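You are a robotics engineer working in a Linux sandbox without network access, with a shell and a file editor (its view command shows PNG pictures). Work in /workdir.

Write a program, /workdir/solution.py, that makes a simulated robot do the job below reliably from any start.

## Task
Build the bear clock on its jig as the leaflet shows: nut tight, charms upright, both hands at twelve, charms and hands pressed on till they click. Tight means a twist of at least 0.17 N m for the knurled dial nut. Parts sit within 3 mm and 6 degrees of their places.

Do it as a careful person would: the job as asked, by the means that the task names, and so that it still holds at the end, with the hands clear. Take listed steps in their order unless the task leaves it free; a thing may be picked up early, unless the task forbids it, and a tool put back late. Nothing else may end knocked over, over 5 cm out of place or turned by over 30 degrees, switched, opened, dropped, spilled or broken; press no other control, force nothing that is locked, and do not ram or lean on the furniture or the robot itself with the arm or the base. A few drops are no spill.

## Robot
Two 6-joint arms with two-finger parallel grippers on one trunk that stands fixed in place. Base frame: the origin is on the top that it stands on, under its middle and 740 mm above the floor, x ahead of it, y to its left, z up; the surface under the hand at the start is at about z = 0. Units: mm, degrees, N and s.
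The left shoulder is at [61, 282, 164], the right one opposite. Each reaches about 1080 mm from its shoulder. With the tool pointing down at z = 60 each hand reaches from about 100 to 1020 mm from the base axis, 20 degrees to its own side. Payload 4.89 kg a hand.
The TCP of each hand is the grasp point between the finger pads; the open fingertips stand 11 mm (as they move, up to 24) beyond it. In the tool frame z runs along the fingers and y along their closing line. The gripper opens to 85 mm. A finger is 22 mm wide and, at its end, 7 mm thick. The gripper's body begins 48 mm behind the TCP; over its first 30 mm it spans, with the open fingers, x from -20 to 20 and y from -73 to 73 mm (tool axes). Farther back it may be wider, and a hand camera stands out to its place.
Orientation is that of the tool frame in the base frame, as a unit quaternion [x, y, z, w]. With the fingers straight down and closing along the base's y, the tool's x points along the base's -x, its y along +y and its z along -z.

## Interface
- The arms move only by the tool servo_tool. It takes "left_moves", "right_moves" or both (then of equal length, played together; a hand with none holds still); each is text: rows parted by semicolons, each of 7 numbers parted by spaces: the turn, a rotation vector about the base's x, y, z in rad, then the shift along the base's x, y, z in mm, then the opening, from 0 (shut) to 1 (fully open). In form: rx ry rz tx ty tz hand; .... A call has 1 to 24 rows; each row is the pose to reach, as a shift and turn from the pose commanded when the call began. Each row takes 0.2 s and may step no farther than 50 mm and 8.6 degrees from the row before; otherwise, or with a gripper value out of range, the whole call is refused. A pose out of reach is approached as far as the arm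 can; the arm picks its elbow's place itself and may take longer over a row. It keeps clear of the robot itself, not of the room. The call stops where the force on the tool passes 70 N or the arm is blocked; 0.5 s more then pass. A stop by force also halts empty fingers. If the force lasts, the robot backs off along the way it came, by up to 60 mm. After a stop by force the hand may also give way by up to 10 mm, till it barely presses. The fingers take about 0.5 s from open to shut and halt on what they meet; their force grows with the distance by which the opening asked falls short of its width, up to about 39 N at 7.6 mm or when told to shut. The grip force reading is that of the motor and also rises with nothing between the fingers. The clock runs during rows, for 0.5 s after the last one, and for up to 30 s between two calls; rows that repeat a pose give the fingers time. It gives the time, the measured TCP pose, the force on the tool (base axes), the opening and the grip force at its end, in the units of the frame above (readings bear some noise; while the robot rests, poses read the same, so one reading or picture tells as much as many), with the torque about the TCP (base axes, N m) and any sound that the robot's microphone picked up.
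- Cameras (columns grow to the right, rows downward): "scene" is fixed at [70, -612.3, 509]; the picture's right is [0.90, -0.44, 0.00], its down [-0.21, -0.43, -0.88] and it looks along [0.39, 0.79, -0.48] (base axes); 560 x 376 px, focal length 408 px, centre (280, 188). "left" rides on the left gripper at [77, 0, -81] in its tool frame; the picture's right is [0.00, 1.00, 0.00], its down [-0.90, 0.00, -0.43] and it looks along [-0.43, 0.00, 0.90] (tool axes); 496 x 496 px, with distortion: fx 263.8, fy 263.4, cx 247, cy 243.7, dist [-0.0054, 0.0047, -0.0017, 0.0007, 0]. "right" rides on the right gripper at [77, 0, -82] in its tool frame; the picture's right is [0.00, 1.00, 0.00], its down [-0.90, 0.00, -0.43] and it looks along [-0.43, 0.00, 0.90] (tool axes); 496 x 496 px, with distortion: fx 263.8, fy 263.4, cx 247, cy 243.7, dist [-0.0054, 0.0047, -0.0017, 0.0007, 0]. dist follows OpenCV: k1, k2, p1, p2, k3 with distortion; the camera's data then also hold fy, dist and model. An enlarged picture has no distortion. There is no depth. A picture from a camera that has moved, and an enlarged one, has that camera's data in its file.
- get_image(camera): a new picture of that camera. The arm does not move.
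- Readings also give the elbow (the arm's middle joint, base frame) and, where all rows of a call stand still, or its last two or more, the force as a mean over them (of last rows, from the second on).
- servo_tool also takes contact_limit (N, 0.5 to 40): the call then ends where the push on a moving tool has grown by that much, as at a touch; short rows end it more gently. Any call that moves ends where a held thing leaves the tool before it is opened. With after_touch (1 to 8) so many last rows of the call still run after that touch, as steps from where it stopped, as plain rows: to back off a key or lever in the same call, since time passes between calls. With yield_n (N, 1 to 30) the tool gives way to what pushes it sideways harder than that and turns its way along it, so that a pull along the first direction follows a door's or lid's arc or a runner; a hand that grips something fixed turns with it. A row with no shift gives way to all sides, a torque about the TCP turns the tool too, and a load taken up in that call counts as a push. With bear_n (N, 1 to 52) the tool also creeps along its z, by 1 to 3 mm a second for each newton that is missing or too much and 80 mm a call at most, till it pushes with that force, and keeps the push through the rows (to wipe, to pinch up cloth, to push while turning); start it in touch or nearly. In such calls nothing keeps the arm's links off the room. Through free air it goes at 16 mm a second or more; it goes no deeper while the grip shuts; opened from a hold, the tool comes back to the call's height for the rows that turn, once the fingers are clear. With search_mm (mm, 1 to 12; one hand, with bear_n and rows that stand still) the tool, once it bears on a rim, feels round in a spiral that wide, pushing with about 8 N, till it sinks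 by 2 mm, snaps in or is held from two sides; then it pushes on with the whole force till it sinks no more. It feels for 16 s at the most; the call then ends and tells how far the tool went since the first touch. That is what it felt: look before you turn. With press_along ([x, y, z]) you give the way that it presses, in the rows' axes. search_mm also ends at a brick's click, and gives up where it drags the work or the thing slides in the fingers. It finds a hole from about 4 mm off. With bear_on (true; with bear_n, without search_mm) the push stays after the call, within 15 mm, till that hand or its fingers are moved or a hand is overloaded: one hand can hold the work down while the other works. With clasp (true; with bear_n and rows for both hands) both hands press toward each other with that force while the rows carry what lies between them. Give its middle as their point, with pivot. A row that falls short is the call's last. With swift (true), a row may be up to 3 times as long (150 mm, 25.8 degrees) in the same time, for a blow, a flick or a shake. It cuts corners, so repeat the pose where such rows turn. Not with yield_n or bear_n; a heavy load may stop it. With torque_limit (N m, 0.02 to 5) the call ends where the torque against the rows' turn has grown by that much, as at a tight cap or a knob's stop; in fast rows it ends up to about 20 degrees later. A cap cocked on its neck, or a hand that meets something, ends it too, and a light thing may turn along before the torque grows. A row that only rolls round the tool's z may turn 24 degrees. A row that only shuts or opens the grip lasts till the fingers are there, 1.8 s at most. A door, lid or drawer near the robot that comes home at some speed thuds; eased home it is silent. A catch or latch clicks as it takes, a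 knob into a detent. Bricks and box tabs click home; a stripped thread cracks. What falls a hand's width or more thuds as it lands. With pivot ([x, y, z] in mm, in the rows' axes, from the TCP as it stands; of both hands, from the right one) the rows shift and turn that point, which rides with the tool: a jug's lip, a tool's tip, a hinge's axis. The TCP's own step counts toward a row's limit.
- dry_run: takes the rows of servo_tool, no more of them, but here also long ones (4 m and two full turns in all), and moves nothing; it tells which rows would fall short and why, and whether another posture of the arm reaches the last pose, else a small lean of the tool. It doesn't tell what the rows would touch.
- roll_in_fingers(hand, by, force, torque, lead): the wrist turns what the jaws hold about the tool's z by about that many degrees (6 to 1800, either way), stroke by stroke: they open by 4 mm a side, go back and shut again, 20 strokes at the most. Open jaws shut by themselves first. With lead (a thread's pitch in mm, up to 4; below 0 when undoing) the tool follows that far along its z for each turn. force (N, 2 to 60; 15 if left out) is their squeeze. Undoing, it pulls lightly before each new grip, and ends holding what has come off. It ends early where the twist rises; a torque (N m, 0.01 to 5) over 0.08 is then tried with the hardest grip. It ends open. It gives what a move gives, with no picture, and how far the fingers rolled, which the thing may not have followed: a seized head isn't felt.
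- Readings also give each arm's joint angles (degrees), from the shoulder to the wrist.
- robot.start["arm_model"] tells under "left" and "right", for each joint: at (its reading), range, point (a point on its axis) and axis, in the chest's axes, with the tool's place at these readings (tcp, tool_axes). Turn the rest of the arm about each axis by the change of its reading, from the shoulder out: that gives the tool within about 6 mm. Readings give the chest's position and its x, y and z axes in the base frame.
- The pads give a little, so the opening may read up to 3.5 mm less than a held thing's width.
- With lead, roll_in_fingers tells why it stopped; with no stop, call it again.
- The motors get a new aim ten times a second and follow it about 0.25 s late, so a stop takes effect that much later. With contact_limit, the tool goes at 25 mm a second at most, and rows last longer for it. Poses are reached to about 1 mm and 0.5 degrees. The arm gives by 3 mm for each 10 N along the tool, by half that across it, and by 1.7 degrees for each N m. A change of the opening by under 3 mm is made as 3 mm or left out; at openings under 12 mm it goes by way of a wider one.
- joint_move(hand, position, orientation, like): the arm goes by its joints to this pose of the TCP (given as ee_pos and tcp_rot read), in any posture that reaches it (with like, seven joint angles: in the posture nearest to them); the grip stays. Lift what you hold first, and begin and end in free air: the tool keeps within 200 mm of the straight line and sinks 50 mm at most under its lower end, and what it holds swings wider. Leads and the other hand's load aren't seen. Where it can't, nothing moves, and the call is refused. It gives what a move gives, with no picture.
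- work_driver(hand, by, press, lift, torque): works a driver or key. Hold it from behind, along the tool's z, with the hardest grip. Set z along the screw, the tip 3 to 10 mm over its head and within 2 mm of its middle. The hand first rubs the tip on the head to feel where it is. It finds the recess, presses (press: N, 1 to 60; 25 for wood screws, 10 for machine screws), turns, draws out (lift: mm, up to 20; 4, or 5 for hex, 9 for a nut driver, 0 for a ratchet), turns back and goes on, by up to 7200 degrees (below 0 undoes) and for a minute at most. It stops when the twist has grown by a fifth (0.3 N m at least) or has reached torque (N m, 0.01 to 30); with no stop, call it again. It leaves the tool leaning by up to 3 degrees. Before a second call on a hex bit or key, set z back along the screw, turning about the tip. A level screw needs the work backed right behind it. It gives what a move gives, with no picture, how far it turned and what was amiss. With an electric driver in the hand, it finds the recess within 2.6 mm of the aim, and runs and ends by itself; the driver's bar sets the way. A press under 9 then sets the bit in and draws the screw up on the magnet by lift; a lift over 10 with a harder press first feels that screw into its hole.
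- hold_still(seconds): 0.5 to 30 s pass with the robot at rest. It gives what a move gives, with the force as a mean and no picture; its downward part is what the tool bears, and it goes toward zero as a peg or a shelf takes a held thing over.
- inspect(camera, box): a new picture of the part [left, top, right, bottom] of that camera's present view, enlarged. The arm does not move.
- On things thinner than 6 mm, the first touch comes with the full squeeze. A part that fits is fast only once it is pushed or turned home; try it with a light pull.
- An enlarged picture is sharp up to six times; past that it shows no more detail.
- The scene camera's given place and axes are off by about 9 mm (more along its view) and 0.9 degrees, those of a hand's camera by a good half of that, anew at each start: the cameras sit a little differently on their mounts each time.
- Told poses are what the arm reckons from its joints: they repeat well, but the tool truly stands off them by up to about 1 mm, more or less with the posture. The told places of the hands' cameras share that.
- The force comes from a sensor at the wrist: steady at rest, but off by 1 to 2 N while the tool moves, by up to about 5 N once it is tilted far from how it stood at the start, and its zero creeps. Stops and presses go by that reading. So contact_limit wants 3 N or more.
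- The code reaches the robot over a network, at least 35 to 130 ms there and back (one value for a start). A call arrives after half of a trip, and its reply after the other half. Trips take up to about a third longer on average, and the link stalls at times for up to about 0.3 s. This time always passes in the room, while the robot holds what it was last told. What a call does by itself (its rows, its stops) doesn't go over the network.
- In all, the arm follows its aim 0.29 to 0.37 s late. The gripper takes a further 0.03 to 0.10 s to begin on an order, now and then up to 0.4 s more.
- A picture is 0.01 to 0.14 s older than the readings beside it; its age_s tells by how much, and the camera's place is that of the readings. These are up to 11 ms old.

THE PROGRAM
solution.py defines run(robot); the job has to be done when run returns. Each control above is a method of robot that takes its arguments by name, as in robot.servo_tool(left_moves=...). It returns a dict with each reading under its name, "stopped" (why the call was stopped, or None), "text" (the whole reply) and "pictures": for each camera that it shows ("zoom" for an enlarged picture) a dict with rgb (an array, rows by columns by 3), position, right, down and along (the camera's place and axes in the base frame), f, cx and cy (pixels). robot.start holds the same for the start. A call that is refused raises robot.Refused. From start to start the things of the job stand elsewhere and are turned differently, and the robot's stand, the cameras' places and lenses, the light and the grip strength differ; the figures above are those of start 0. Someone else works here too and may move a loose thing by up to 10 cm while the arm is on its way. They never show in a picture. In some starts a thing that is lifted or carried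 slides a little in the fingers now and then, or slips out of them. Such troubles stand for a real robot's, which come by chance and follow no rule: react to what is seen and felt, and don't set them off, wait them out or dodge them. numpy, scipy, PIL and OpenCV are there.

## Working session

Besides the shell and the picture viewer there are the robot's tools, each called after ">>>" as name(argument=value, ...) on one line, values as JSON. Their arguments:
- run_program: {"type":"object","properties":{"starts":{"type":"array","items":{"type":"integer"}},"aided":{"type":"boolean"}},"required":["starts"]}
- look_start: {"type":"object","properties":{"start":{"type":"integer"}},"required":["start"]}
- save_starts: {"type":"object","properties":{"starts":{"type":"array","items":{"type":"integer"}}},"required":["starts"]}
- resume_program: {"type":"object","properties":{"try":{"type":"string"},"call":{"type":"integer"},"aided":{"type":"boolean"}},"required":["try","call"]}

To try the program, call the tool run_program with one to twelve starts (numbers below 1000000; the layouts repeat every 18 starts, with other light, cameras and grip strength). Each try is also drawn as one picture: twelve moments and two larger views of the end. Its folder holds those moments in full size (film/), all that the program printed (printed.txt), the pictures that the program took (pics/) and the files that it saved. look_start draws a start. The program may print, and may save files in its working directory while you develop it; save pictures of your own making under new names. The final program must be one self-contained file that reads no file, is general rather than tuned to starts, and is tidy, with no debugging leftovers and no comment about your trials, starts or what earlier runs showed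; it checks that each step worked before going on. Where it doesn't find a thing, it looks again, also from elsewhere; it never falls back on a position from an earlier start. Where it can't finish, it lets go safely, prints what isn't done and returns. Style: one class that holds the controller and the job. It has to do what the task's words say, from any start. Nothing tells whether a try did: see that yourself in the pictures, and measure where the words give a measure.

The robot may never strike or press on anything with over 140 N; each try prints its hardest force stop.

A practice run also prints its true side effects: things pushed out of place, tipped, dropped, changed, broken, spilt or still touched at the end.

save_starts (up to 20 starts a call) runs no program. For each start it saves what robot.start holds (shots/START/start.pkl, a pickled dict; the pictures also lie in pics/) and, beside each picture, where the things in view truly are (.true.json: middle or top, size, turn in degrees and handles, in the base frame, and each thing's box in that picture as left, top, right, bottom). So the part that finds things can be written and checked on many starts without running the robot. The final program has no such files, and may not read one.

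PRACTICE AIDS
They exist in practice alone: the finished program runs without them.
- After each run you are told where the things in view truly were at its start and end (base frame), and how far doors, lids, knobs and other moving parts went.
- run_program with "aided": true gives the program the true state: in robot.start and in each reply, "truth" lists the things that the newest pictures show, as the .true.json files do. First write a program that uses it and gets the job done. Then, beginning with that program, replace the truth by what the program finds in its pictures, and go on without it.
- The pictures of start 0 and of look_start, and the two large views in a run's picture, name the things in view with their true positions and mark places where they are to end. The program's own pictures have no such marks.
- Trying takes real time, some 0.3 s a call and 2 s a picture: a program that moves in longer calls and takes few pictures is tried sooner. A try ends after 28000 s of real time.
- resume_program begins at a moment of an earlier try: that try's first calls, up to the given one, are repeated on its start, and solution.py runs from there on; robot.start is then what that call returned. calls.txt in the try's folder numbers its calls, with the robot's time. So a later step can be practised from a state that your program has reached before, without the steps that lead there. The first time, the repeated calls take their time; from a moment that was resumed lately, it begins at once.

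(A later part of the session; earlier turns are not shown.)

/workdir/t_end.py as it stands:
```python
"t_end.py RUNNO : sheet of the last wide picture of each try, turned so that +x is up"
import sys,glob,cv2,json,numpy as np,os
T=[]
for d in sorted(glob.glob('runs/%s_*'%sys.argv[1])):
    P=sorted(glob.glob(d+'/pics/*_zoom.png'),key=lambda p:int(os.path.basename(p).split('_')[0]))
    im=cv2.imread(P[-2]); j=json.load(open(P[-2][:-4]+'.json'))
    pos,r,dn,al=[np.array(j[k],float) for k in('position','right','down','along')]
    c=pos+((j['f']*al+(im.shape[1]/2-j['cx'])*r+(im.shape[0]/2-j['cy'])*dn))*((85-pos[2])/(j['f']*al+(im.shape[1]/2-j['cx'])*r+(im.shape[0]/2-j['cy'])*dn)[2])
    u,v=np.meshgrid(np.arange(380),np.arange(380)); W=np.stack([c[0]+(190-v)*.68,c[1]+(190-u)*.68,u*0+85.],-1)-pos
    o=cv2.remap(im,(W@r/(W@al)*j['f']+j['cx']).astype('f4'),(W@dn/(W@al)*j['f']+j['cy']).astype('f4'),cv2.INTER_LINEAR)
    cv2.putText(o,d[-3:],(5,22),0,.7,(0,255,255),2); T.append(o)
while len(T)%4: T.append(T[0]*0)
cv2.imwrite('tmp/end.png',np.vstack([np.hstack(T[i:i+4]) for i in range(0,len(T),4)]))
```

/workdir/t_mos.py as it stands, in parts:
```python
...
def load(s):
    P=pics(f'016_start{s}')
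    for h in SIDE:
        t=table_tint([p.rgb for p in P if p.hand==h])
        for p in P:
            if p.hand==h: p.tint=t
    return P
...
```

>>> run_program(starts=[198,199,200,202,203,204,205,206,207,208,215,233])

```text
start 198: the program ran to its end; ended at 1187 s after 722 calls; force stops 0; side effects: none; picture: runs/066_start198/film.png
truly, at the start (base frame, mm): clock movement middle [503.0, 72.0, 27.0], turned -174.0 degrees; bear dial middle [260.0, 584.0, 65.0], turned -55.0 degrees; knurled dial nut middle [498.0, -44.0, 5.0], turned 157.0 degrees; pegged bear middle [317.0, 94.0, 10.0], turned 116.0 degrees; pegged bear middle [265.0, 8.0, 16.0], turned -95.0 degrees; pegged bear middle [255.0, -47.0, 16.0], turned -107.0 degrees; pegged bear middle [245.0, -102.0, 16.0], turned -94.0 degrees; pegged heart middle [173.0, -59.0, 9.0], turned -31.0 degrees; pegged heart middle [546.0, 238.0, 9.0], turned 2.0 degrees; pegged heart middle [508.0, 159.0, 9.0], turned 92.0 degrees; pegged star middle [274.0, -219.0, 9.0], turned -91.0 degrees; pegged star middle [436.0, 261.0, 9.0], turned 62.0 degrees; pegged star middle [178.0, 59.0, 9.0], turned 38.0 degrees; pegged star middle [324.0, -203.0, 9.0], turned -162.0 degrees; hour hand middle [641.0, -64.0, 5.0], turned -159.0 degrees; minute hand middle [469.0, -145.0, 6.0], turned -171.0 degrees
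truly, at the end (base frame, mm): clock movement middle [317.0, 260.0, 73.0], turned -90.0 degrees; bear dial middle [309.0, 260.0, 67.0], turned -89.0 degrees; knurled dial nut middle [306.0, 260.0, 76.0], turned 48.0 degrees; pegged bear middle [393.0, 262.0, 73.0], turned -88.0 degrees; pegged bear middle [309.0, 174.0, 73.0], turned -90.0 degrees; pegged heart middle [346.0, 336.0, 73.0], turned -89.0 degrees; pegged heart middle [264.0, 185.0, 73.0], turned -89.0 degrees; pegged heart middle [229.0, 301.0, 73.0], turned -87.0 degrees; pegged heart middle [380.0, 219.0, 73.0], turned -88.0 degrees; pegged star middle [378.0, 304.0, 73.0], turned 128.0 degrees; pegged star middle [352.0, 187.0, 73.0], turned -88.0 degrees; hour hand middle [327.0, 261.0, 87.0], turned -89.0 degrees; minute hand middle [336.0, 261.0, 99.0], turned -88.0 degrees
The clock is built.
done 17 clock 1186.6
cpu 59 s

start 199: the program ran to its end; ended at 1390 s after 822 calls; force stops 0; side effects: none; picture: runs/066_start199/film.png
truly, at the start (base frame, mm): clock movement middle [576.0, -38.0, 27.0], turned -69.0 degrees; bear dial middle [269.0, 533.0, 65.0], turned -85.0 degrees; knurled dial nut middle [460.0, 188.0, 5.0], turned 64.0 degrees; pegged bear middle [298.0, 128.0, 9.0], turned -156.0 degrees; pegged bear middle [230.0, 13.0, 16.0], turned -85.0 degrees; pegged bear middle [230.0, -43.0, 16.0], turned -97.0 degrees; pegged bear middle [230.0, -99.0, 16.0], turned -84.0 degrees; pegged heart middle [552.0, 273.0, 9.0], turned -31.0 degrees; pegged heart middle [75.0, 112.0, 9.0], turned 131.0 degrees; pegged heart middle [159.0, -27.0, 9.0], turned -61.0 degrees; pegged heart middle [118.0, 27.0, 9.0], turned 173.0 degrees; pegged star middle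 [292.0, -186.0, 9.0], turned 87.0 degrees; pegged star middle [340.0, -213.0, 9.0], turned 97.0 degrees; pegged star middle [488.0, 270.0, 9.0], turned -9.0 degrees; pegged star middle [427.0, 135.0, 9.0], turned -115.0 degrees; hour hand middle [476.0, 27.0, 5.0], turned 43.0 degrees
truly, at the end (base frame, mm): clock movement middle [316.0, 260.0, 73.0], turned -89.0 degrees; bear dial middle [308.0, 260.0, 67.0], turned -87.0 degrees; knurled dial nut middle [305.0, 260.0, 76.0], turned 113.0 degrees; pegged bear middle [392.0, 264.0, 73.0], turned -89.0 degrees; pegged bear middle [221.0, 256.0, 73.0], turned -87.0 degrees; pegged bear middle [302.0, 346.0, 73.0], turned -87.0 degrees; pegged bear middle [311.0, 174.0, 73.0], turned -87.0 degrees; pegged heart middle [381.0, 221.0, 73.0], turned -88.0 degrees; pegged heart middle [344.0, 337.0, 73.0], turned -87.0 degrees; pegged heart middle [228.0, 300.0, 73.0], turned -90.0 degrees; pegged heart middle [265.0, 184.0, 73.0], turned -87.0 degrees; pegged star middle [259.0, 334.0, 73.0], turned -16.0 degrees; pegged star middle [378.0, 308.0, 73.0], turned -16.0 degrees; pegged star middle [232.0, 213.0, 73.0], turned 128.0 degrees; pegged star middle [351.0, 187.0, 73.0], turned 128.0 degrees; hour hand middle [326.0, 261.0, 87.0], turned -88.0 degrees
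The clock is built.
done 17 clock 1390.3
cpu 66 s

start 200: the program ran to its end; ended at 1496 s after 867 calls; force stops 0; side effects: none; picture: runs/066_start200/film.png
truly, at the start (base frame, mm): clock movement middle [440.0, 178.0, 27.0], turned 161.0 degrees; bear dial middle [340.0, 637.0, 65.0], turned -106.0 degrees; knurled dial nut middle [529.0, 44.0, 5.0], turned -115.0 degrees; pegged bear middle [284.0, 206.0, 10.0], turned -86.0 degrees; pegged bear middle [230.0, 113.0, 16.0], turned -85.0 degrees; pegged bear middle [230.0, 57.0, 16.0], turned -97.0 degrees; pegged bear middle [251.0, -76.0, 9.0], turned 1.0 degrees; pegged heart middle [262.0, 513.0, 9.0], turned 84.0 degrees; pegged heart middle [452.0, 284.0, 9.0], turned -77.0 degrees; pegged heart middle [541.0, -42.0, 9.0], turned 8.0 degrees; pegged heart middle [526.0, 98.0, 9.0], turned -2.0 degrees; pegged star middle [177.0, 255.0, 9.0], turned -95.0 degrees; pegged star middle [120.0, 118.0, 9.0], turned 90.0 degrees; pegged star middle [459.0, 91.0, 9.0], turned -9.0 degrees; pegged star middle [563.0, 158.0, 9.0], turned 2.0 degrees; hour hand middle [462.0, 29.0, 5.0], turned -69.0 degrees
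truly, at the end (base frame, mm): clock movement middle [316.0, 360.0, 73.0], turned -90.0 degrees; bear dial middle [308.0, 360.0, 67.0], turned -89.0 degrees; knurled dial nut middle [305.0, 360.0, 76.0], turned 119.0 degrees; pegged bear middle [392.0, 361.0, 73.0], turned -91.0 degrees; pegged bear middle [220.0, 359.0, 73.0], turned -89.0 degrees; pegged bear middle [305.0, 446.0, 73.0], turned -89.0 degrees; pegged bear middle [307.0, 274.0, 73.0], turned -88.0 degrees; pegged heart middle [379.0, 318.0, 73.0], turned -90.0 degrees; pegged heart middle [262.0, 285.0, 73.0], turned -88.0 degrees; pegged heart middle [346.0, 435.0, 73.0], turned -92.0 degrees; pegged heart middle [229.0, 402.0, 73.0], turned -90.0 degrees; pegged star middle [347.0, 287.0, 73.0], turned 53.0 degrees; pegged star middle [379.0, 405.0, 73.0], turned -18.0 degrees; pegged star middle [231.0, 315.0, 73.0], turned -162.0 degrees; pegged star middle [262.0, 434.0, 73.0], turned -89.0 degrees; hour hand middle [326.0, 361.0, 87.0], turned -89.0 degrees
The clock is built.
done 17 clock 1495.7
cpu 65 s

start 202: the program ran to its end; ended at 1311 s after 799 calls; force stops 0; side effects: none; picture: runs/066_start202/film.png
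truly, at the start (base frame, mm): clock movement middle [537.0, 124.0, 27.0], turned 107.0 degrees; bear dial middle [232.0, 639.0, 65.0], turned -90.0 degrees; knurled dial nut middle [424.0, 83.0, 5.0], turned 0.0 degrees; pegged bear middle [77.0, 179.0, 9.0], turned -16.0 degrees; pegged bear middle [133.0, 198.0, 9.0], turned -60.0 degrees; pegged bear middle [230.0, 57.0, 16.0], turned -97.0 degrees; pegged bear middle [108.0, 11.0, 9.0], turned -104.0 degrees; pegged heart middle [65.0, 70.0, 9.0], turned 157.0 degrees; pegged heart middle [316.0, 211.0, 9.0], turned -4.0 degrees; pegged heart middle [125.0, 84.0, 9.0], turned 138.0 degrees; pegged heart middle [234.0, -86.0, 9.0], turned 43.0 degrees; pegged star middle [454.0, 162.0, 9.0], turned -88.0 degrees; pegged star middle [495.0, 247.0, 9.0], turned 132.0 degrees; pegged star middle [175.0, 343.0, 8.0], turned 45.0 degrees; pegged star middle [261.0, 208.0, 10.0], turned -147.0 degrees; hour hand middle [441.0, 41.0, 5.0], turned -80.0 degrees
truly, at the end (base frame, mm): clock movement middle [316.0, 360.0, 73.0], turned -90.0 degrees; bear dial middle [308.0, 361.0, 67.0], turned -88.0 degrees; knurled dial nut middle [305.0, 360.0, 76.0], turned -111.0 degrees; pegged bear middle [309.0, 275.0, 73.0], turned -88.0 degrees; pegged bear middle [392.0, 364.0, 73.0], turned -89.0 degrees; pegged bear middle [220.0, 357.0, 73.0], turned -88.0 degrees; pegged bear middle [303.0, 446.0, 73.0], turned -88.0 degrees; pegged heart middle [264.0, 284.0, 73.0], turned -88.0 degrees; pegged heart middle [380.0, 320.0, 73.0], turned -89.0 degrees; pegged heart middle [344.0, 436.0, 73.0], turned -90.0 degrees; pegged heart middle [228.0, 401.0, 73.0], turned -88.0 degrees; pegged star middle [376.0, 405.0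, 73.0], turned 128.0 degrees; pegged star middle [258.0, 434.0, 73.0], turned 57.0 degrees; pegged star middle [351.0, 286.0, 73.0], turned -160.0 degrees; pegged star middle [231.0, 314.0, 73.0], turned 127.0 degrees; hour hand middle [326.0, 361.0, 87.0], turned -88.0 degrees
The clock is built.
done 17 clock 1311.1
cpu 64 s

start 203: the program ran to its end; ended at 1451 s after 843 calls; force stops 1, the hardest at 70 N; side effects: none; picture: runs/066_start203/film.png
truly, at the start (base frame, mm): clock movement middle [476.0, 118.0, 27.0], turned 98.0 degrees; bear dial middle [382.0, 505.0, 65.0], turned -89.0 degrees; knurled dial nut middle [399.0, 107.0, 5.0], turned 174.0 degrees; pegged bear middle [141.0, 95.0, 9.0], turned 94.0 degrees; pegged bear middle [89.0, 50.0, 9.0], turned 56.0 degrees; pegged bear middle [180.0, 7.0, 16.0], turned -97.0 degrees; pegged bear middle [101.0, -66.0, 9.0], turned 74.0 degrees; pegged heart middle [274.0, -150.0, 9.0], turned 94.0 degrees; pegged heart middle [381.0, 250.0, 8.0], turned 22.0 degrees; pegged heart middle [406.0, 190.0, 9.0], turned -177.0 degrees; pegged heart middle [374.0, 60.0, 9.0], turned -3.0 degrees; pegged star middle [227.0, 490.0, 9.0], turned 73.0 degrees; pegged star middle [396.0, 369.0, 9.0], turned 11.0 degrees; pegged star middle [74.0, -121.0, 9.0], turned -153.0 degrees; pegged star middle [59.0, 232.0, 9.0], turned -22.0 degrees; hour hand middle [378.0, -22.0, 5.0], turned -81.0 degrees
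truly, at the end (base frame, mm): clock movement middle [266.0, 310.0, 73.0], turned -89.0 degrees; bear dial middle [258.0, 310.0, 67.0], turned -88.0 degrees; knurled dial nut middle [255.0, 310.0, 76.0], turned 55.0 degrees; pegged bear middle [342.0, 314.0, 73.0], turned -85.0 degrees; pegged bear middle [260.0, 224.0, 73.0], turned -88.0 degrees; pegged bear middle [171.0, 307.0, 73.0], turned -88.0 degrees; pegged bear middle [253.0, 396.0, 73.0], turned -87.0 degrees; pegged heart middle [294.0, 386.0, 73.0], turned -88.0 degrees; pegged heart middle [331.0, 270.0, 73.0], turned -88.0 degrees; pegged heart middle [215.0, 234.0, 73.0], turned -87.0 degrees; pegged heart middle [178.0, 350.0, 73.0], turned -88.0 degrees; pegged star middle [303.0, 238.0, 73.0], turned -88.0 degrees; pegged star middle [183.0, 263.0, 73.0], turned -159.0 degrees; pegged star middle [327.0, 357.0, 73.0], turned 57.0 degrees; pegged star middle [210.0, 381.0, 73.0], turned -160.0 degrees; hour hand middle [276.0, 311.0, 87.0], turned -87.0 degrees
The clock is built.
done 17 clock 1450.9
cpu 67 s

start 204: the program ran to its end; ended at 1280 s after 759 calls; force stops 0; side effects: none; picture: runs/066_start204/film.png
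truly, at the start (base frame, mm): clock movement middle [449.0, 711.0, 27.0], turned -132.0 degrees; bear dial middle [320.0, 1053.0, 65.0], turned -80.0 degrees; knurled dial nut middle [425.0, 622.0, 5.0], turned -57.0 degrees; pegged bear middle [156.0, 676.0, 9.0], turned 30.0 degrees; pegged bear middle [89.0, 581.0, 9.0], turned -19.0 degrees; pegged bear middle [141.0, 509.0, 10.0], turned -149.0 degrees; pegged bear middle [193.0, 404.0, 9.0], turned -73.0 degrees; pegged heart middle [534.0, 485.0, 9.0], turned -2.0 degrees; pegged heart middle [414.0, 525.0, 9.0], turned 158.0 degrees; pegged heart middle [481.0, 439.0, 9.0], turned 150.0 degrees; pegged heart middle [281.0, 337.0, 9.0], turned -79.0 degrees; pegged star middle [432.0, 834.0, 9.0], turned -108.0 degrees; pegged star middle [429.0, 341.0, 9.0], turned -53.0 degrees; pegged star middle [354.0, 561.0, 9.0], turned -65.0 degrees; pegged star middle [368.0, 656.0, 9.0], turned 94.0 degrees; hour hand middle [507.0, 527.0, 5.0], turned -77.0 degrees
truly, at the end (base frame, mm): clock movement middle [266.0, 810.0, 73.0], turned -90.0 degrees; bear dial middle [258.0, 810.0, 67.0], turned -90.0 degrees; knurled dial nut middle [255.0, 810.0, 76.0], turned -166.0 degrees; pegged bear middle [342.0, 811.0, 73.0], turned -89.0 degrees; pegged bear middle [256.0, 724.0, 73.0], turned -90.0 degrees; pegged bear middle [170.0, 810.0, 73.0], turned -90.0 degrees; pegged bear middle [255.0, 896.0, 73.0], turned -90.0 degrees; pegged heart middle [211.0, 735.0, 73.0], turned -91.0 degrees; pegged heart middle [329.0, 767.0, 73.0], turned -90.0 degrees; pegged heart middle [179.0, 853.0, 73.0], turned -90.0 degrees; pegged heart middle [296.0, 885.0, 73.0], turned -91.0 degrees; pegged star middle [297.0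, 735.0, 73.0], turned 127.0 degrees; pegged star middle [329.0, 852.0, 73.0], turned -162.0 degrees; pegged star middle [212.0, 883.0, 73.0], turned -163.0 degrees; pegged star middle [181.0, 768.0, 73.0], turned -19.0 degrees; hour hand middle [276.0, 810.0, 87.0], turned -89.0 degrees
The clock is built.
done 17 clock 1279.8
cpu 59 s

start 205: the program ran to its end; ended at 1517 s after 889 calls; force stops 2, the hardest at 70 N; side effects: none; picture: runs/066_start205/film.png
truly, at the start (base frame, mm): clock movement middle [270.0, 241.0, 27.0], turned -91.0 degrees; bear dial middle [149.0, 1027.0, 65.0], turned -65.0 degrees; knurled dial nut middle [411.0, 532.0, 5.0], turned 64.0 degrees; pegged bear middle [83.0, 670.0, 9.0], turned -35.0 degrees; pegged bear middle [180.0, 407.0, 16.0], turned -97.0 degrees; pegged bear middle [180.0, 351.0, 16.0], turned -84.0 degrees; pegged heart middle [169.0, 275.0, 9.0], turned 20.0 degrees; pegged heart middle [487.0, 475.0, 9.0], turned -86.0 degrees; pegged heart middle [30.0, 538.0, 9.0], turned -114.0 degrees; pegged star middle [459.0, 426.0, 8.0], turned -27.0 degrees; pegged star middle [351.0, 545.0, 9.0], turned -159.0 degrees; pegged star middle [438.0, 679.0, 9.0], turned 80.0 degrees; pegged star middle [433.0, 622.0, 9.0], turned -102.0 degrees; hour hand middle [470.0, 417.0, 5.0], turned -48.0 degrees; minute hand middle [499.0, 330.0, 6.0], turned 132.0 degrees; leaflet middle [649.0, -160.0, 133.0], turned -90.0 degrees
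truly, at the end (base frame, mm): bear dial middle [257.0, 711.0, 67.0], turned -90.0 degrees; knurled dial nut middle [254.0, 711.0, 76.0], turned -50.0 degrees; pegged bear middle [342.0, 711.0, 73.0], turned -90.0 degrees; pegged bear middle [256.0, 625.0, 73.0], turned -89.0 degrees; pegged bear middle [170.0, 711.0, 73.0], turned -89.0 degrees; pegged bear middle [255.0, 797.0, 73.0], turned -89.0 degrees; pegged heart middle [328.0, 668.0, 73.0], turned -89.0 degrees; pegged heart middle [297.0, 786.0, 73.0], turned -90.0 degrees; pegged heart middle [179.0, 754.0, 73.0], turned -89.0 degrees; pegged heart middle [211.0, 636.0, 73.0], turned -90.0 degrees; pegged star middle [329.0, 753.0, 73.0], turned -161.0 degrees; pegged star middle [296.0, 637.0, 73.0], turned 55.0 degrees; pegged star middle [180.0, 669.0, 73.0], turned -18.0 degrees; pegged star middle [210.0, 785.0, 73.0], turned 124.0 degrees; hour hand middle [275.0, 711.0, 87.0], turned -90.0 degrees; minute hand middle [285.0, 710.0, 99.0], turned -91.0 degrees
The clock is built.
done 17 clock 1517.1
cpu 69 s

start 206: the program ran to its end; ended at 1568 s after 873 calls; force stops 0; side effects: none; picture: runs/066_start206/film.png
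truly, at the start (base frame, mm): clock movement middle [450.0, 169.0, 27.0], turned -87.0 degrees; bear dial middle [277.0, 615.0, 46.0], turned -83.0 degrees; knurled dial nut middle [476.0, 82.0, 5.0], turned -106.0 degrees; pegged bear middle [170.0, 197.0, 9.0], turned -14.0 degrees; pegged bear middle [113.0, 176.0, 9.0], turned 142.0 degrees; pegged bear middle [97.0, 103.0, 9.0], turned 42.0 degrees; pegged bear middle [153.0, -24.0, 9.0], turned -13.0 degrees; pegged heart middle [302.0, 237.0, 8.0], turned 37.0 degrees; pegged heart middle [435.0, 329.0, 9.0], turned 2.0 degrees; pegged heart middle [421.0, 78.0, 9.0], turned -19.0 degrees; pegged star middle [540.0, 139.0, 9.0], turned 94.0 degrees; pegged star middle [537.0, 33.0, 9.0], turned 122.0 degrees; pegged star middle [500.0, 312.0, 9.0], turned -151.0 degrees; pegged star middle [359.0, 217.0, 9.0], turned 47.0 degrees; hour hand middle [451.0, 23.0, 5.0], turned -79.0 degrees; minute hand middle [392.0, -71.0, 6.0], turned -66.0 degrees
truly, at the end (base frame, mm): clock movement middle [316.0, 360.0, 73.0], turned -89.0 degrees; bear dial middle [308.0, 360.0, 67.0], turned -88.0 degrees; knurled dial nut middle [305.0, 360.0, 76.0], turned 134.0 degrees; pegged bear middle [392.0, 362.0, 73.0], turned -88.0 degrees; pegged bear middle [308.0, 274.0, 73.0], turned -88.0 degrees; pegged bear middle [220.0, 357.0, 73.0], turned -89.0 degrees; pegged bear middle [304.0, 446.0, 73.0], turned -87.0 degrees; pegged heart middle [263.0, 284.0, 73.0], turned -88.0 degrees; pegged heart middle [380.0, 319.0, 73.0], turned -88.0 degrees; pegged heart middle [345.0, 435.0, 73.0], turned -88.0 degrees; pegged heart middle [229.0, 401.0, 73.0], turned -88.0 degrees; pegged star middle [260.0, 435.0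, 73.0], turned -16.0 degrees; pegged star middle [379.0, 406.0, 73.0], turned -16.0 degrees; pegged star middle [230.0, 316.0, 73.0], turned 56.0 degrees; pegged star middle [349.0, 285.0, 73.0], turned 127.0 degrees; hour hand middle [326.0, 360.0, 87.0], turned -89.0 degrees
The clock is built.
done 17 clock 1568.1
cpu 99 s

start 207: the program ran to its end; ended at 1415 s after 861 calls; force stops 0; side effects: none; picture: runs/066_start207/film.png
truly, at the start (base frame, mm): clock movement middle [508.0, 372.0, 27.0], turned -9.0 degrees; bear dial middle [246.0, 606.0, 65.0], turned -78.0 degrees; knurled dial nut middle [409.0, 151.0, 5.0], turned 164.0 degrees; pegged bear middle [230.0, 169.0, 16.0], turned -90.0 degrees; pegged bear middle [97.0, 165.0, 9.0], turned 77.0 degrees; pegged bear middle [147.0, 101.0, 9.0], turned 3.0 degrees; pegged bear middle [89.0, -8.0, 9.0], turned -20.0 degrees; pegged heart middle [601.0, 102.0, 9.0], turned 177.0 degrees; pegged heart middle [272.0, -99.0, 9.0], turned 83.0 degrees; pegged heart middle [509.0, 243.0, 9.0], turned -32.0 degrees; pegged heart middle [512.0, 164.0, 9.0], turned -174.0 degrees; pegged star middle [132.0, -103.0, 9.0], turned -58.0 degrees; pegged star middle [454.0, 281.0, 9.0], turned 132.0 degrees; pegged star middle [506.0, 76.0, 9.0], turned -147.0 degrees; pegged star middle [151.0, 195.0, 9.0], turned -120.0 degrees; hour hand middle [432.0, 92.0, 5.0], turned 57.0 degrees
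truly, at the end (base frame, mm): clock movement middle [317.0, 360.0, 73.0], turned -90.0 degrees; bear dial middle [309.0, 360.0, 67.0], turned -89.0 degrees; knurled dial nut middle [306.0, 360.0, 76.0], turned 67.0 degrees; pegged bear middle [393.0, 362.0, 73.0], turned -88.0 degrees; pegged bear middle [309.0, 274.0, 73.0], turned -88.0 degrees; pegged bear middle [221.0, 358.0, 73.0], turned -88.0 degrees; pegged bear middle [305.0, 446.0, 73.0], turned -89.0 degrees; pegged heart middle [230.0, 401.0, 73.0], turned -88.0 degrees; pegged heart middle [346.0, 435.0, 73.0], turned -88.0 degrees; pegged heart middle [381.0, 319.0, 73.0], turned -88.0 degrees; pegged heart middle [264.0, 284.0, 73.0], turned -88.0 degrees; pegged star middle [380.0, 403.0, 73.0], turned -160.0 degrees; pegged star middle [351.0, 288.0, 73.0], turned -17.0 degrees; pegged star middle [262.0, 432.0, 73.0], turned -161.0 degrees; pegged star middle [231.0, 314.0, 73.0], turned 128.0 degrees; hour hand middle [327.0, 360.0, 87.0], turned -89.0 degrees
The clock is built.
done 17 clock 1414.9
cpu 63 s

start 208: the program ran to its end; ended at 1356 s after 793 calls; force stops 0; side effects: none; picture: runs/066_start208/film.png
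truly, at the start (base frame, mm): clock movement middle [557.0, 54.0, 27.0], turned -30.0 degrees; bear dial middle [350.0, 692.0, 65.0], turned -119.0 degrees; knurled dial nut middle [424.0, 152.0, 5.0], turned -75.0 degrees; pegged bear middle [258.0, 215.0, 9.0], turned 94.0 degrees; pegged bear middle [49.0, 177.0, 9.0], turned -154.0 degrees; pegged bear middle [230.0, 57.0, 16.0], turned -97.0 degrees; pegged bear middle [207.0, -95.0, 9.0], turned 156.0 degrees; pegged heart middle [425.0, 350.0, 9.0], turned -161.0 degrees; pegged heart middle [204.0, 231.0, 9.0], turned -52.0 degrees; pegged heart middle [359.0, 226.0, 9.0], turned 138.0 degrees; pegged heart middle [154.0, 213.0, 9.0], turned -174.0 degrees; pegged star middle [490.0, 289.0, 9.0], turned 161.0 degrees; pegged star middle [154.0, 90.0, 9.0], turned 12.0 degrees; pegged star middle [491.0, 219.0, 9.0], turned 148.0 degrees; pegged star middle [475.0, 110.0, 9.0], turned 33.0 degrees; hour hand middle [440.0, 18.0, 5.0], turned 68.0 degrees
truly, at the end (base frame, mm): clock movement middle [316.0, 359.0, 73.0], turned -90.0 degrees; bear dial middle [308.0, 359.0, 67.0], turned -90.0 degrees; knurled dial nut middle [305.0, 359.0, 76.0], turned 179.0 degrees; pegged bear middle [392.0, 360.0, 73.0], turned -90.0 degrees; pegged bear middle [306.0, 273.0, 73.0], turned -90.0 degrees; pegged bear middle [306.0, 445.0, 73.0], turned -90.0 degrees; pegged bear middle [220.0, 359.0, 73.0], turned -90.0 degrees; pegged heart middle [261.0, 285.0, 73.0], turned -88.0 degrees; pegged heart middle [378.0, 316.0, 73.0], turned -89.0 degrees; pegged heart middle [229.0, 402.0, 73.0], turned -90.0 degrees; pegged heart middle [347.0, 434.0, 73.0], turned -90.0 degrees; pegged star middle [347.0,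 286.0, 73.0], turned 54.0 degrees; pegged star middle [381.0, 402.0, 73.0], turned -91.0 degrees; pegged star middle [229.0, 317.0, 73.0], turned 54.0 degrees; pegged star middle [263.0, 434.0, 73.0], turned -89.0 degrees; hour hand middle [326.0, 359.0, 87.0], turned -90.0 degrees
The clock is built.
done 17 clock 1356.1
cpu 62 s

start 215: the program ran to its end; ended at 1412 s after 811 calls; force stops 0; side effects: none; picture: runs/066_start215/film.png
truly, at the start (base frame, mm): clock movement middle [480.0, 359.0, 27.0], turned -103.0 degrees; bear dial middle [306.0, 594.0, 65.0], turned -124.0 degrees; knurled dial nut middle [521.0, 132.0, 5.0], turned -49.0 degrees; pegged bear middle [340.0, 228.0, 9.0], turned 57.0 degrees; pegged bear middle [230.0, 113.0, 16.0], turned -85.0 degrees; pegged bear middle [230.0, 1.0, 16.0], turned -84.0 degrees; pegged heart middle [554.0, -19.0, 9.0], turned -100.0 degrees; pegged heart middle [284.0, 113.0, 16.0], turned -84.0 degrees; pegged heart middle [185.0, 334.0, 10.0], turned 36.0 degrees; pegged heart middle [261.0, 204.0, 10.0], turned 75.0 degrees; pegged star middle [273.0, -84.0, 9.0], turned -63.0 degrees; pegged star middle [431.0, 257.0, 12.0], turned -25.0 degrees; pegged star middle [514.0, 46.0, 9.0], turned -9.0 degrees; hour hand middle [436.0, 127.0, 5.0], turned -116.0 degrees; minute hand middle [451.0, -69.0, 6.0], turned -91.0 degrees; drying board middle [285.0, 85.0, 7.0], turned -90.0 degrees
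truly, at the end (base frame, mm): clock movement middle [316.0, 360.0, 73.0], turned -90.0 degrees; bear dial middle [308.0, 360.0, 67.0], turned -88.0 degrees; knurled dial nut middle [305.0, 360.0, 76.0], turned -148.0 degrees; pegged bear middle [392.0, 363.0, 73.0], turned -88.0 degrees; pegged bear middle [308.0, 274.0, 73.0], turned -89.0 degrees; pegged bear middle [220.0, 358.0, 73.0], turned -89.0 degrees; pegged bear middle [303.0, 446.0, 73.0], turned -89.0 degrees; pegged heart middle [345.0, 436.0, 73.0], turned -89.0 degrees; pegged heart middle [228.0, 401.0, 73.0], turned -88.0 degrees; pegged heart middle [379.0, 319.0, 73.0], turned -88.0 degrees; pegged heart middle [263.0, 285.0, 73.0], turned -90.0 degrees; pegged star middle [378.0, 404.0, 73.0], turned -161.0 degrees; pegged star middle [350.0, 285.0, 73.0], turned -160.0 degrees; pegged star middle [260.0, 432.0, 73.0], turned -161.0 degrees; pegged star middle [230.0, 314.0, 73.0], turned 128.0 degrees; hour hand middle [326.0, 361.0, 87.0], turned -88.0 degrees
The clock is built.
done 17 clock 1412.4
cpu 79 s

start 233: the program ran to its end; ended at 1388 s after 834 calls; force stops 0; side effects: none; picture: runs/066_start233/film.png
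truly, at the start (base frame, mm): clock movement middle [480.0, 359.0, 27.0], turned -103.0 degrees; bear dial middle [306.0, 594.0, 65.0], turned -124.0 degrees; knurled dial nut middle [521.0, 132.0, 5.0], turned -49.0 degrees; pegged bear middle [340.0, 228.0, 9.0], turned 57.0 degrees; pegged bear middle [230.0, 113.0, 16.0], turned -85.0 degrees; pegged bear middle [102.0, 213.0, 9.0], turned -107.0 degrees; pegged bear middle [230.0, 1.0, 16.0], turned -84.0 degrees; pegged heart middle [554.0, -19.0, 9.0], turned -100.0 degrees; pegged heart middle [284.0, 113.0, 16.0], turned -84.0 degrees; pegged heart middle [186.0, 334.0, 10.0], turned 36.0 degrees; pegged heart middle [261.0, 204.0, 10.0], turned 75.0 degrees; pegged star middle [273.0, -84.0, 9.0], turned -63.0 degrees; pegged star middle [431.0, 257.0, 12.0], turned -25.0 degrees; pegged star middle [514.0, 46.0, 9.0], turned -9.0 degrees; pegged star middle [115.0, 138.0, 9.0], turned -146.0 degrees; hour hand middle [436.0, 127.0, 5.0], turned -116.0 degrees
truly, at the end (base frame, mm): clock movement middle [316.0, 360.0, 73.0], turned -89.0 degrees; bear dial middle [308.0, 360.0, 67.0], turned -88.0 degrees; knurled dial nut middle [305.0, 360.0, 76.0], turned -169.0 degrees; pegged bear middle [392.0, 363.0, 73.0], turned -89.0 degrees; pegged bear middle [303.0, 446.0, 73.0], turned -88.0 degrees; pegged bear middle [309.0, 274.0, 73.0], turned -88.0 degrees; pegged bear middle [220.0, 357.0, 73.0], turned -88.0 degrees; pegged heart middle [345.0, 436.0, 73.0], turned -87.0 degrees; pegged heart middle [228.0, 401.0, 73.0], turned -88.0 degrees; pegged heart middle [380.0, 320.0, 73.0], turned -87.0 degrees; pegged heart middle [264.0, 284.0, 73.0], turned -89.0 degrees; pegged star middle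 [378.0, 404.0, 73.0], turned -160.0 degrees; pegged star middle [349.0, 288.0, 73.0], turned 57.0 degrees; pegged star middle [260.0, 432.0, 73.0], turned -160.0 degrees; pegged star middle [231.0, 314.0, 73.0], turned 129.0 degrees; hour hand middle [326.0, 361.0, 87.0], turned -88.0 degrees
The clock is built.
done 17 clock 1388.4
cpu 71 s
```

```bash
cd /workdir; python3 t_end.py 066; cat > t_fs.py <<'E'
import sys,pickle,numpy as np
for run in sys.argv[1:]:
    R=pickle.load(open(f'runs/{run}/rec.pkl','rb'))
    for i,(name,k,rep) in enumerate(R['calls'],1):
        if isinstance(rep,dict) and rep.get('stopped') and ('force' in str(rep['stopped']) or 'block' in str(rep['stopped'])) and 'contact' not in str(rep['stopped']):
            print(run,i,name,{a:(b if not isinstance(b,str) else len(b.split(';'))) for a,b in k.items()},'|',rep['stopped'][:200],'|',rep['clock'],rep['left_ee_pos'],rep['right_ee_pos'],rep['left_ft_force'],rep['right_ft_force'])
E
python3 t_fs.py 066_start203 066_start205; grep -h hemmed runs/066*/log.txt | cut -c1-330
```

```text
066_start203 82 servo_tool {'right_moves': 14, 'contact_limit': 7} | stopped in row 7 (right hand): the force on the tool changed by as much as was asked; the commanded pose now lies on the row's line, as far along as the tool got | 130.0 [-74.3, 255.0, 636.9] [254.8, 311.7, 75.8] [0.3, -0.2, 0.3] [0.1, -0.1, 0.0]
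066_start203 91 servo_tool {'right_moves': 14, 'contact_limit': 7} | stopped in row 8 (right hand): the force on the tool changed by as much as was asked; the commanded pose now lies on the row's line, as far along as the tool got | 140.7 [-74.3, 255.0, 636.9] [254.9, 311.3, 75.4] [0.5, -0.5, 0.1] [0.1, 0.2, 0.9]
066_start203 227 servo_tool {'left_moves': 8, 'contact_limit': 3.5} | stopped in row 8 (left hand): the force on the tool changed by as much as was asked; the commanded pose now lies on the row's line, as far along as the tool got | 364.4 [499.9, 227.6, 34.0] [-73.4, -254.6, 637.8] [1.2, 0.0, 0.4] [0.8, 0.1, -0.3]
066_start203 254 servo_tool {'left_moves': 22, 'contact_limit': 7} | stopped in row 22 (left hand): the force on the tool changed by as much as was asked; the commanded pose now lies on the row's line, as far along as the tool got | 403.8 [254.7, 309.1, 102.3] [-73.4, -254.6, 637.8] [1.8, 0.6, 0.7] [0.6, 0.2, -0.2]
066_start203 315 servo_tool {'left_moves': 21, 'contact_limit': 22} | stopped in row 19 (left hand): the force on the tool changed by as much as was asked; the commanded pose now lies on the row's line, as far along as the tool got | 659.6 [339.3, 311.9, 100.6] [-73.4, -254.6, 637.8] [1.3, 0.2, 0.5] [0.8, 0.4, 0.1]
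066_start203 316 servo_tool {'left_moves': 17, 'contact_limit': 32} | stopped in row 16 (left hand): the force on the tool passed its limit at 70 N (the readings are from after the stop); the commanded pose is now the measured one | 663.3 [338.0, 311.3, 96.4] [-73.4, -254.6, 637.8] [-0.6, 0.1, 2.3] [0.6, 0.9, -0.2]
066_start203 324 servo_tool {'left_moves': 22, 'contact_limit': 38} | stopped in row 22 (left hand): the force on the tool changed by as much as was asked; the commanded pose now lies on the row's line, as far along as the tool got | 675.5 [342.3, 314.4, 105.6] [-73.4, -254.6, 637.8] [2.6, 0.3, 1.9] [0.3, 0.9, 0.0]
066_start203 351 servo_tool {'left_moves': 8, 'contact_limit': 3.5} | stopped in row 8 (left hand): the force on the tool changed by as much as was asked; the commanded pose now lies on the row's line, as far along as the tool got | 716.1 [482.2, 43.6, 30.4] [-73.4, -254.6, 637.8] [1.2, 0.2, 1.0] [0.4, 1.0, 0.1]
066_start203 378 servo_tool {'left_moves': 21, 'contact_limit': 22} | stopped in row 21 (left hand): the force on the tool changed by as much as was asked; the commanded pose now lies on the row's line, as far along as the tool got | 754.8 [260.1, 223.8, 95.0] [-73.4, -254.6, 637.8] [1.2, -0.2, 0.8] [0.1, 1.1, -0.5]
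066_start203 379 servo_tool {'left_moves': 15, 'contact_limit': 32} | stopped in row 14 (left hand): the force on the tool changed by as much as was asked; the commanded pose now lies on the row's line, as far along as the tool got | 758.1 [260.3, 223.7, 95.1] [-73.4, -254.6, 637.8] [1.8, -0.4, 1.3] [0.3, 0.7, -0.3]
066_start203 410 servo_tool {'right_moves': 20, 'contact_limit': 22} | stopped in row 20 (right hand): the force on the tool changed by as much as was asked; the commanded pose now lies on the row's line, as far along as the tool got | 806.6 [-73.5, 254.4, 637.7] [170.1, 307.1, 97.1] [1.7, -0.3, -0.7] [0.6, 0.6, 1.1]
066_start203 435 servo_tool {'right_moves': 9, 'contact_limit': 3.5} | stopped in row 9 (right hand): the force on the tool changed by as much as was asked; the commanded pose now lies on the row's line, as far along as the tool got | 843.5 [-73.5, 254.3, 637.7] [503.6, 51.3, 30.2] [1.7, 0.1, -0.6] [0.4, 1.0, 0.2]
066_start203 494 servo_tool {'right_moves': 22, 'contact_limit': 22} | stopped in row 17 (right hand): the force on the tool changed by as much as was asked; the commanded pose now lies on the row's line, as far along as the tool got | 934.4 [-73.5, 254.4, 637.7] [334.5, 269.7, 104.4] [1.5, -0.3, -1.1] [-0.6, 0.6, 1.7]
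066_start203 534 servo_tool {'right_moves': 22, 'contact_limit': 22} | stopped in row 21 (right hand): the force on the tool changed by as much as was asked; the commanded pose now lies on the row's line, as far along as the tool got | 990.5 [-73.5, 254.4, 637.7] [216.7, 233.1, 96.9] [1.5, -0.2, -0.8] [0.1, 0.3, 1.0]
066_start203 625 servo_tool {'right_moves': 22, 'contact_limit': 22} | stopped in row 21 (right hand): the force on the tool changed by as much as was asked; the commanded pose now lies on the row's line, as far along as the tool got | 1128.9 [-73.5, 254.4, 637.7] [301.9, 236.7, 96.6] [1.4, -0.3, -0.5] [0.2, 0.2, 1.0]
066_start203 650 servo_tool {'right_moves': 9, 'contact_limit': 3.5} | stopped in row 9 (right hand): the force on the tool changed by as much as was asked; the commanded pose now lies on the row's line, as far along as the tool got | 1163.1 [-73.5, 254.3, 637.7] [462.5, 207.4, 30.7] [1.4, -0.5, -0.5] [0.9, 0.4, 1.0]
066_start203 677 servo_tool {'right_moves': 21, 'contact_limit': 22} | stopped in row 21 (right hand): the force on the tool changed by as much as was asked; the commanded pose now lies on the row's line, as far along as the tool got | 1203.5 [-73.5, 254.4, 637.7] [184.2, 264.6, 97.5] [0.9, -0.4, -0.6] [1.1, 0.5, 1.3]
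066_start203 708 servo_tool {'right_moves': 20, 'contact_limit': 22} | stopped in row 20 (right hand): the force on the tool changed by as much as was asked; the commanded pose now lies on the row's line, as far along as the tool got | 1253.0 [-73.5, 254.4, 637.7] [210.1, 381.8, 95.7] [1.1, -0.4, -0.3] [-0.9, 0.7, 1.2]
066_start203 709 servo_tool {'right_moves': 16, 'contact_limit': 32} | stopped in row 16 (right hand): the force on the tool changed by as much as was asked; the commanded pose now lies on the row's line, as far along as the tool got | 1257.5 [-73.5, 254.4, 637.7] [209.5, 381.9, 95.9] [1.1, -0.2, -0.2] [-0.2, 0.5, 1.0]
066_start203 823 servo_tool {'right_moves': 11, 'contact_limit': 7} | stopped in row 9 (right hand): the force on the tool changed by as much as was asked; the commanded pose now lies on the row's line, as far along as the tool got | 1417.5 [-73.5, 254.3, 637.7] [254.6, 311.1, 125.7] [0.4, -0.5, 0.1] [0.7, -0.1, 0.3]
066_start205 86 servo_tool {'left_moves': 14, 'contact_limit': 7} | stopped in row 13 (left hand): the force on the tool changed by as much as was asked; the commanded pose now lies on the row's line, as far along as the tool got | 139.2 [255.2, 710.5, 68.8] [-73.5, -254.4, 637.6] [0.4, -0.1, 2.0] [-0.2, 0.2, -0.4]
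066_start205 173 servo_tool {'left_moves': 22, 'contact_limit': 7} | stopped in row 21 (left hand): the force on the tool changed by as much as was asked; the commanded pose now lies on the row's line, as far along as the tool got | 264.8 [256.4, 709.3, 102.5] [-73.5, -254.4, 637.6] [0.8, -0.9, 1.1] [-0.3, 0.0, -0.1]
066_start205 232 servo_tool {'left_moves': 21, 'contact_limit': 22} | stopped in row 20 (left hand): the force on the tool changed by as much as was asked; the commanded pose now lies on the row's line, as far along as the tool got | 511.2 [342.1, 712.3, 98.5] [-73.5, -254.3, 637.6] [1.2, -0.4, 1.4] [0.4, 0.3, 0.3]
066_start205 272 servo_tool {'left_moves': 8, 'contact_limit': 3.5} | stopped in row 7 (left hand): the force on the tool changed by as much as was asked; the commanded pose now lies on the row's line, as far along as the tool got | 593.2 [393.1, 288.9, 33.5] [-73.3, -253.6, 636.4] [0.6, -0.8, 3.0] [0.2, 0.8, 0.9]
066_start205 299 servo_tool {'left_moves': 21, 'contact_limit': 22} | stopped in row 20 (left hand): the force on the tool changed by as much as was asked; the commanded pose now lies on the row's line, as far along as the tool got | 631.8 [257.1, 623.8, 96.7] [-73.3, -253.6, 636.4] [0.9, 0.5, 2.2] [0.2, 0.6, 0.5]
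066_start205 327 servo_tool {'right_moves': 8, 'contact_limit': 3.5} | stopped in row 8 (right hand): the force on the tool changed by as much as was asked; the commanded pose now lies on the row's line, as far along as the tool got | 676.4 [-73.1, 254.2, 636.8] [404.1, 270.8, 34.0] [1.0, -0.5, 0.0] [0.4, 0.6, 0.8]
066_start205 357 servo_tool {'left_moves': 21, 'contact_limit': 22} | stopped in row 21 (left hand): the force on the tool changed by as much as was asked; the commanded pose now lies on the row's line, as far along as the tool got | 726.7 [169.8, 709.3, 94.4] [-73.9, -255.0, 637.1] [-0.1, 0.0, 2.4] [0.9, 0.8, 0.1]
066_start205 385 servo_tool {'right_moves': 7, 'contact_limit': 3.5} | stopped in row 7 (right hand): the force on the tool changed by as much as was asked; the commanded pose now lies on the row's line, as far along as the tool got | 772.8 [-74.0, 254.5, 637.4] [399.7, 310.1, 32.8] [1.2, -0.9, 0.1] [0.3, 0.3, 1.4]
066_start205 411 servo_tool {'left_moves': 21, 'contact_limit': 22} | stopped in row 21 (left hand): the force on the tool changed by as much as was asked; the commanded pose now lies on the row's line, as far along as the tool got | 819.4 [254.4, 796.4, 94.3] [-73.3, -254.0, 636.7] [1.1, -1.0, 2.0] [0.9, 0.5, 0.3]
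066_start205 460 servo_tool {'left_moves': 6, 'contact_limit': 3.5} | stopped in row 6 (left hand): the force on the tool changed by as much as was asked; the commanded pose now lies on the row's line, as far along as the tool got | 895.4 [600.2, 435.9, 23.3] [-73.3, -254.1, 636.7] [3.4, -0.8, 1.2] [0.6, 0.8, -0.5]
066_start205 487 servo_tool {'left_moves': 20, 'contact_limit': 22} | stopped in row 20 (left hand): the force on the tool changed by as much as was asked; the commanded pose now lies on the row's line, as far along as the tool got | 933.3 [329.8, 667.4, 97.0] [-73.3, -254.0, 636.7] [2.4, 0.1, 1.3] [0.9, 1.2, 0.2]
066_start205 513 servo_tool {'left_moves': 8, 'contact_limit': 3.5} | stopped in row 8 (left hand): the force on the tool changed by as much as was asked; the commanded pose now lies on the row's line, as far along as the tool got | 969.4 [411.8, 245.0, 26.1] [-73.4, -254.1, 636.7] [2.3, 0.0, 0.1] [0.8, 1.1, 0.1]
066_start205 540 servo_tool {'left_moves': 21, 'contact_limit': 22} | stopped in row 21 (left hand): the force on the tool changed by as much as was asked; the commanded pose now lies on the row's line, as far along as the tool got | 1009.3 [214.8, 637.4, 95.8] [-73.3, -254.0, 636.8] [0.8, -0.2, 0.6] [0.9, 1.3, 0.3]
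066_start205 570 servo_tool {'left_moves': 21, 'contact_limit': 22} | stopped in row 21 (left hand): the force on the tool changed by as much as was asked; the commanded pose now lies on the row's line, as far along as the tool got | 1052.2 [182.9, 751.4, 96.5] [-73.3, -254.0, 636.7] [0.5, 0.4, 1.4] [1.2, 1.0, 0.6]
066_start205 598 servo_tool {'right_moves': 8, 'contact_limit': 3.5} | stopped in row 8 (right hand): the force on the tool changed by as much as was asked; the commanded pose now lies on the row's line, as far along as the tool got | 1095.7 [-73.9, 253.7, 636.5] [397.7, 272.6, 30.7] [0.9, -0.5, 0.0] [1.3, 0.7, 1.4]
066_start205 628 servo_tool {'left_moves': 21, 'contact_limit': 22} | stopped in row 16 (left hand): the force on the tool changed by as much as was asked; the commanded pose now lies on the row's line, as far along as the tool got | 1144.4 [299.2, 786.6, 102.1] [-74.7, -254.5, 637.1] [0.8, 0.1, 1.4] [1.0, 1.1, 0.2]
066_start205 639 servo_tool {'left_moves': 21, 'contact_limit': 22} | stopped in row 14 (left hand): the force on the tool changed by as much as was asked; the commanded pose now lies on the row's line, as far along as the tool got | 1157.6 [298.9, 787.0, 102.5] [-74.7, -254.5, 637.0] [0.5, -0.2, 2.1] [1.0, 0.8, 0.4]
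066_start205 671 servo_tool {'left_moves': 21, 'contact_limit': 22} | stopped in row 21 (left hand): the force on the tool changed by as much as was asked; the commanded pose now lies on the row's line, as far along as the tool got | 1204.2 [300.0, 636.6, 94.5] [-74.7, -254.5, 637.1] [0.4, 0.8, 2.2] [0.9, 0.7, 0.9]
066_start205 701 servo_tool {'left_moves': 21, 'contact_limit': 22} | stopped in row 21 (left hand): the force on the tool changed by as much as was asked; the commanded pose now lies on the row's line, as far along as the tool got | 1246.5 [181.5, 663.0, 96.2] [-74.7, -254.5, 637.1] [0.8, 0.0, 0.7] [0.9, 0.8, 0.6]
066_start205 732 servo_tool {'left_moves': 21, 'contact_limit': 22} | stopped in row 17 (left hand): the force on the tool changed by as much as was asked; the commanded pose now lies on the row's line, as far along as the tool got | 1291.1 [211.6, 782.6, 101.0] [-74.7, -254.5, 637.1] [1.2, -0.2, 0.6] [0.8, 0.7, 0.5]
066_start205 733 servo_tool {'left_moves': 18, 'contact_limit': 32} | stopped in row 14 (left hand): the force on the tool passed its limit at 70 N (the readings are from after the stop); the commanded pose is now the measured one | 1294.3 [212.1, 782.5, 94.6] [-74.7, -254.5, 637.1] [1.4, 1.0, 1.0] [0.5, 0.4, 0.5]
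066_start205 741 servo_tool {'left_moves': 22, 'contact_limit': 38} | stopped in row 22 (left hand): the force on the tool passed its limit at 70 N (the readings are from after the stop); the commanded pose is now the measured one | 1305.5 [211.2, 785.4, 105.0] [-74.7, -254.5, 637.0] [0.4, 0.0, 1.2] [0.9, -0.3, 0.1]
066_start205 772 servo_tool {'left_moves': 21, 'contact_limit': 22} | stopped in row 21 (left hand): the force on the tool changed by as much as was asked; the commanded pose now lies on the row's line, as far along as the tool got | 1351.8 [328.4, 752.0, 97.8] [-74.7, -254.5, 637.1] [0.8, 0.0, 1.7] [0.9, 0.0, 0.2]
066_start205 828 servo_tool {'left_moves': 19, 'contact_limit': 7} | stopped in row 15 (left hand): the force on the tool changed by as much as was asked; the commanded pose now lies on the row's line, as far along as the tool got | 1426.9 [255.9, 710.5, 117.3] [-74.7, -254.5, 637.1] [1.6, 0.1, 1.2] [0.8, 0.0, 0.0]
066_start205 838 servo_tool {'left_moves': 22, 'contact_limit': 38} | stopped in row 22 (left hand): the force on the tool changed by as much as was asked; the commanded pose now lies on the row's line, as far along as the tool got | 1443.3 [255.0, 712.1, 116.1] [-74.8, -254.5, 637.0] [1.6, -2.3, 4.2] [0.6, 0.4, -0.1]
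066_start205 870 servo_tool {'left_moves': 11, 'contact_limit': 7} | stopped in row 9 (left hand): the force on the tool changed by as much as was asked; the commanded pose now lies on the row's line, as far along as the tool got | 1484.8 [251.4, 710.9, 125.4] [-74.7, -254.5, 637.1] [1.2, -0.4, 0.7] [0.4, 0.2, -0.1]
066_start205 880 servo_tool {'left_moves': 22, 'contact_limit': 38} | stopped in row 22 (left hand): the force on the tool changed by as much as was asked; the commanded pose now lies on the row's line, as far along as the tool got | 1502.2 [254.7, 712.3, 128.8] [-74.7, -254.5, 637.0] [1.0, -0.9, 4.6] [0.3, 0.5, 0.1]
  40   61.3 hemmed []
  42   66.4 hemmed []
  40   59.5 hemmed [('heart', array([258., 514.,  10.]), 3), ('star', array([173., 255.,  10.]), 2)]
  40   57.4 hemmed [('star', array([174., 339.,  10.]), 3)]
  40   61.9 hemmed [('star', array([228., 487.,  10.]), 4)]
  40   57.8 hemmed []
  41   61.1 hemmed []
  40   62.7 hemmed []
  41   61.9 hemmed []
  42   66.2 hemmed [('heart', array([207., 231.,  10.]), 4)]
  41   69.8 hemmed [('heart', array([179., 338.,  10.]), 2)]
  40   57.6 hemmed [('heart', array([182., 336.,  10.]), 3)]
```

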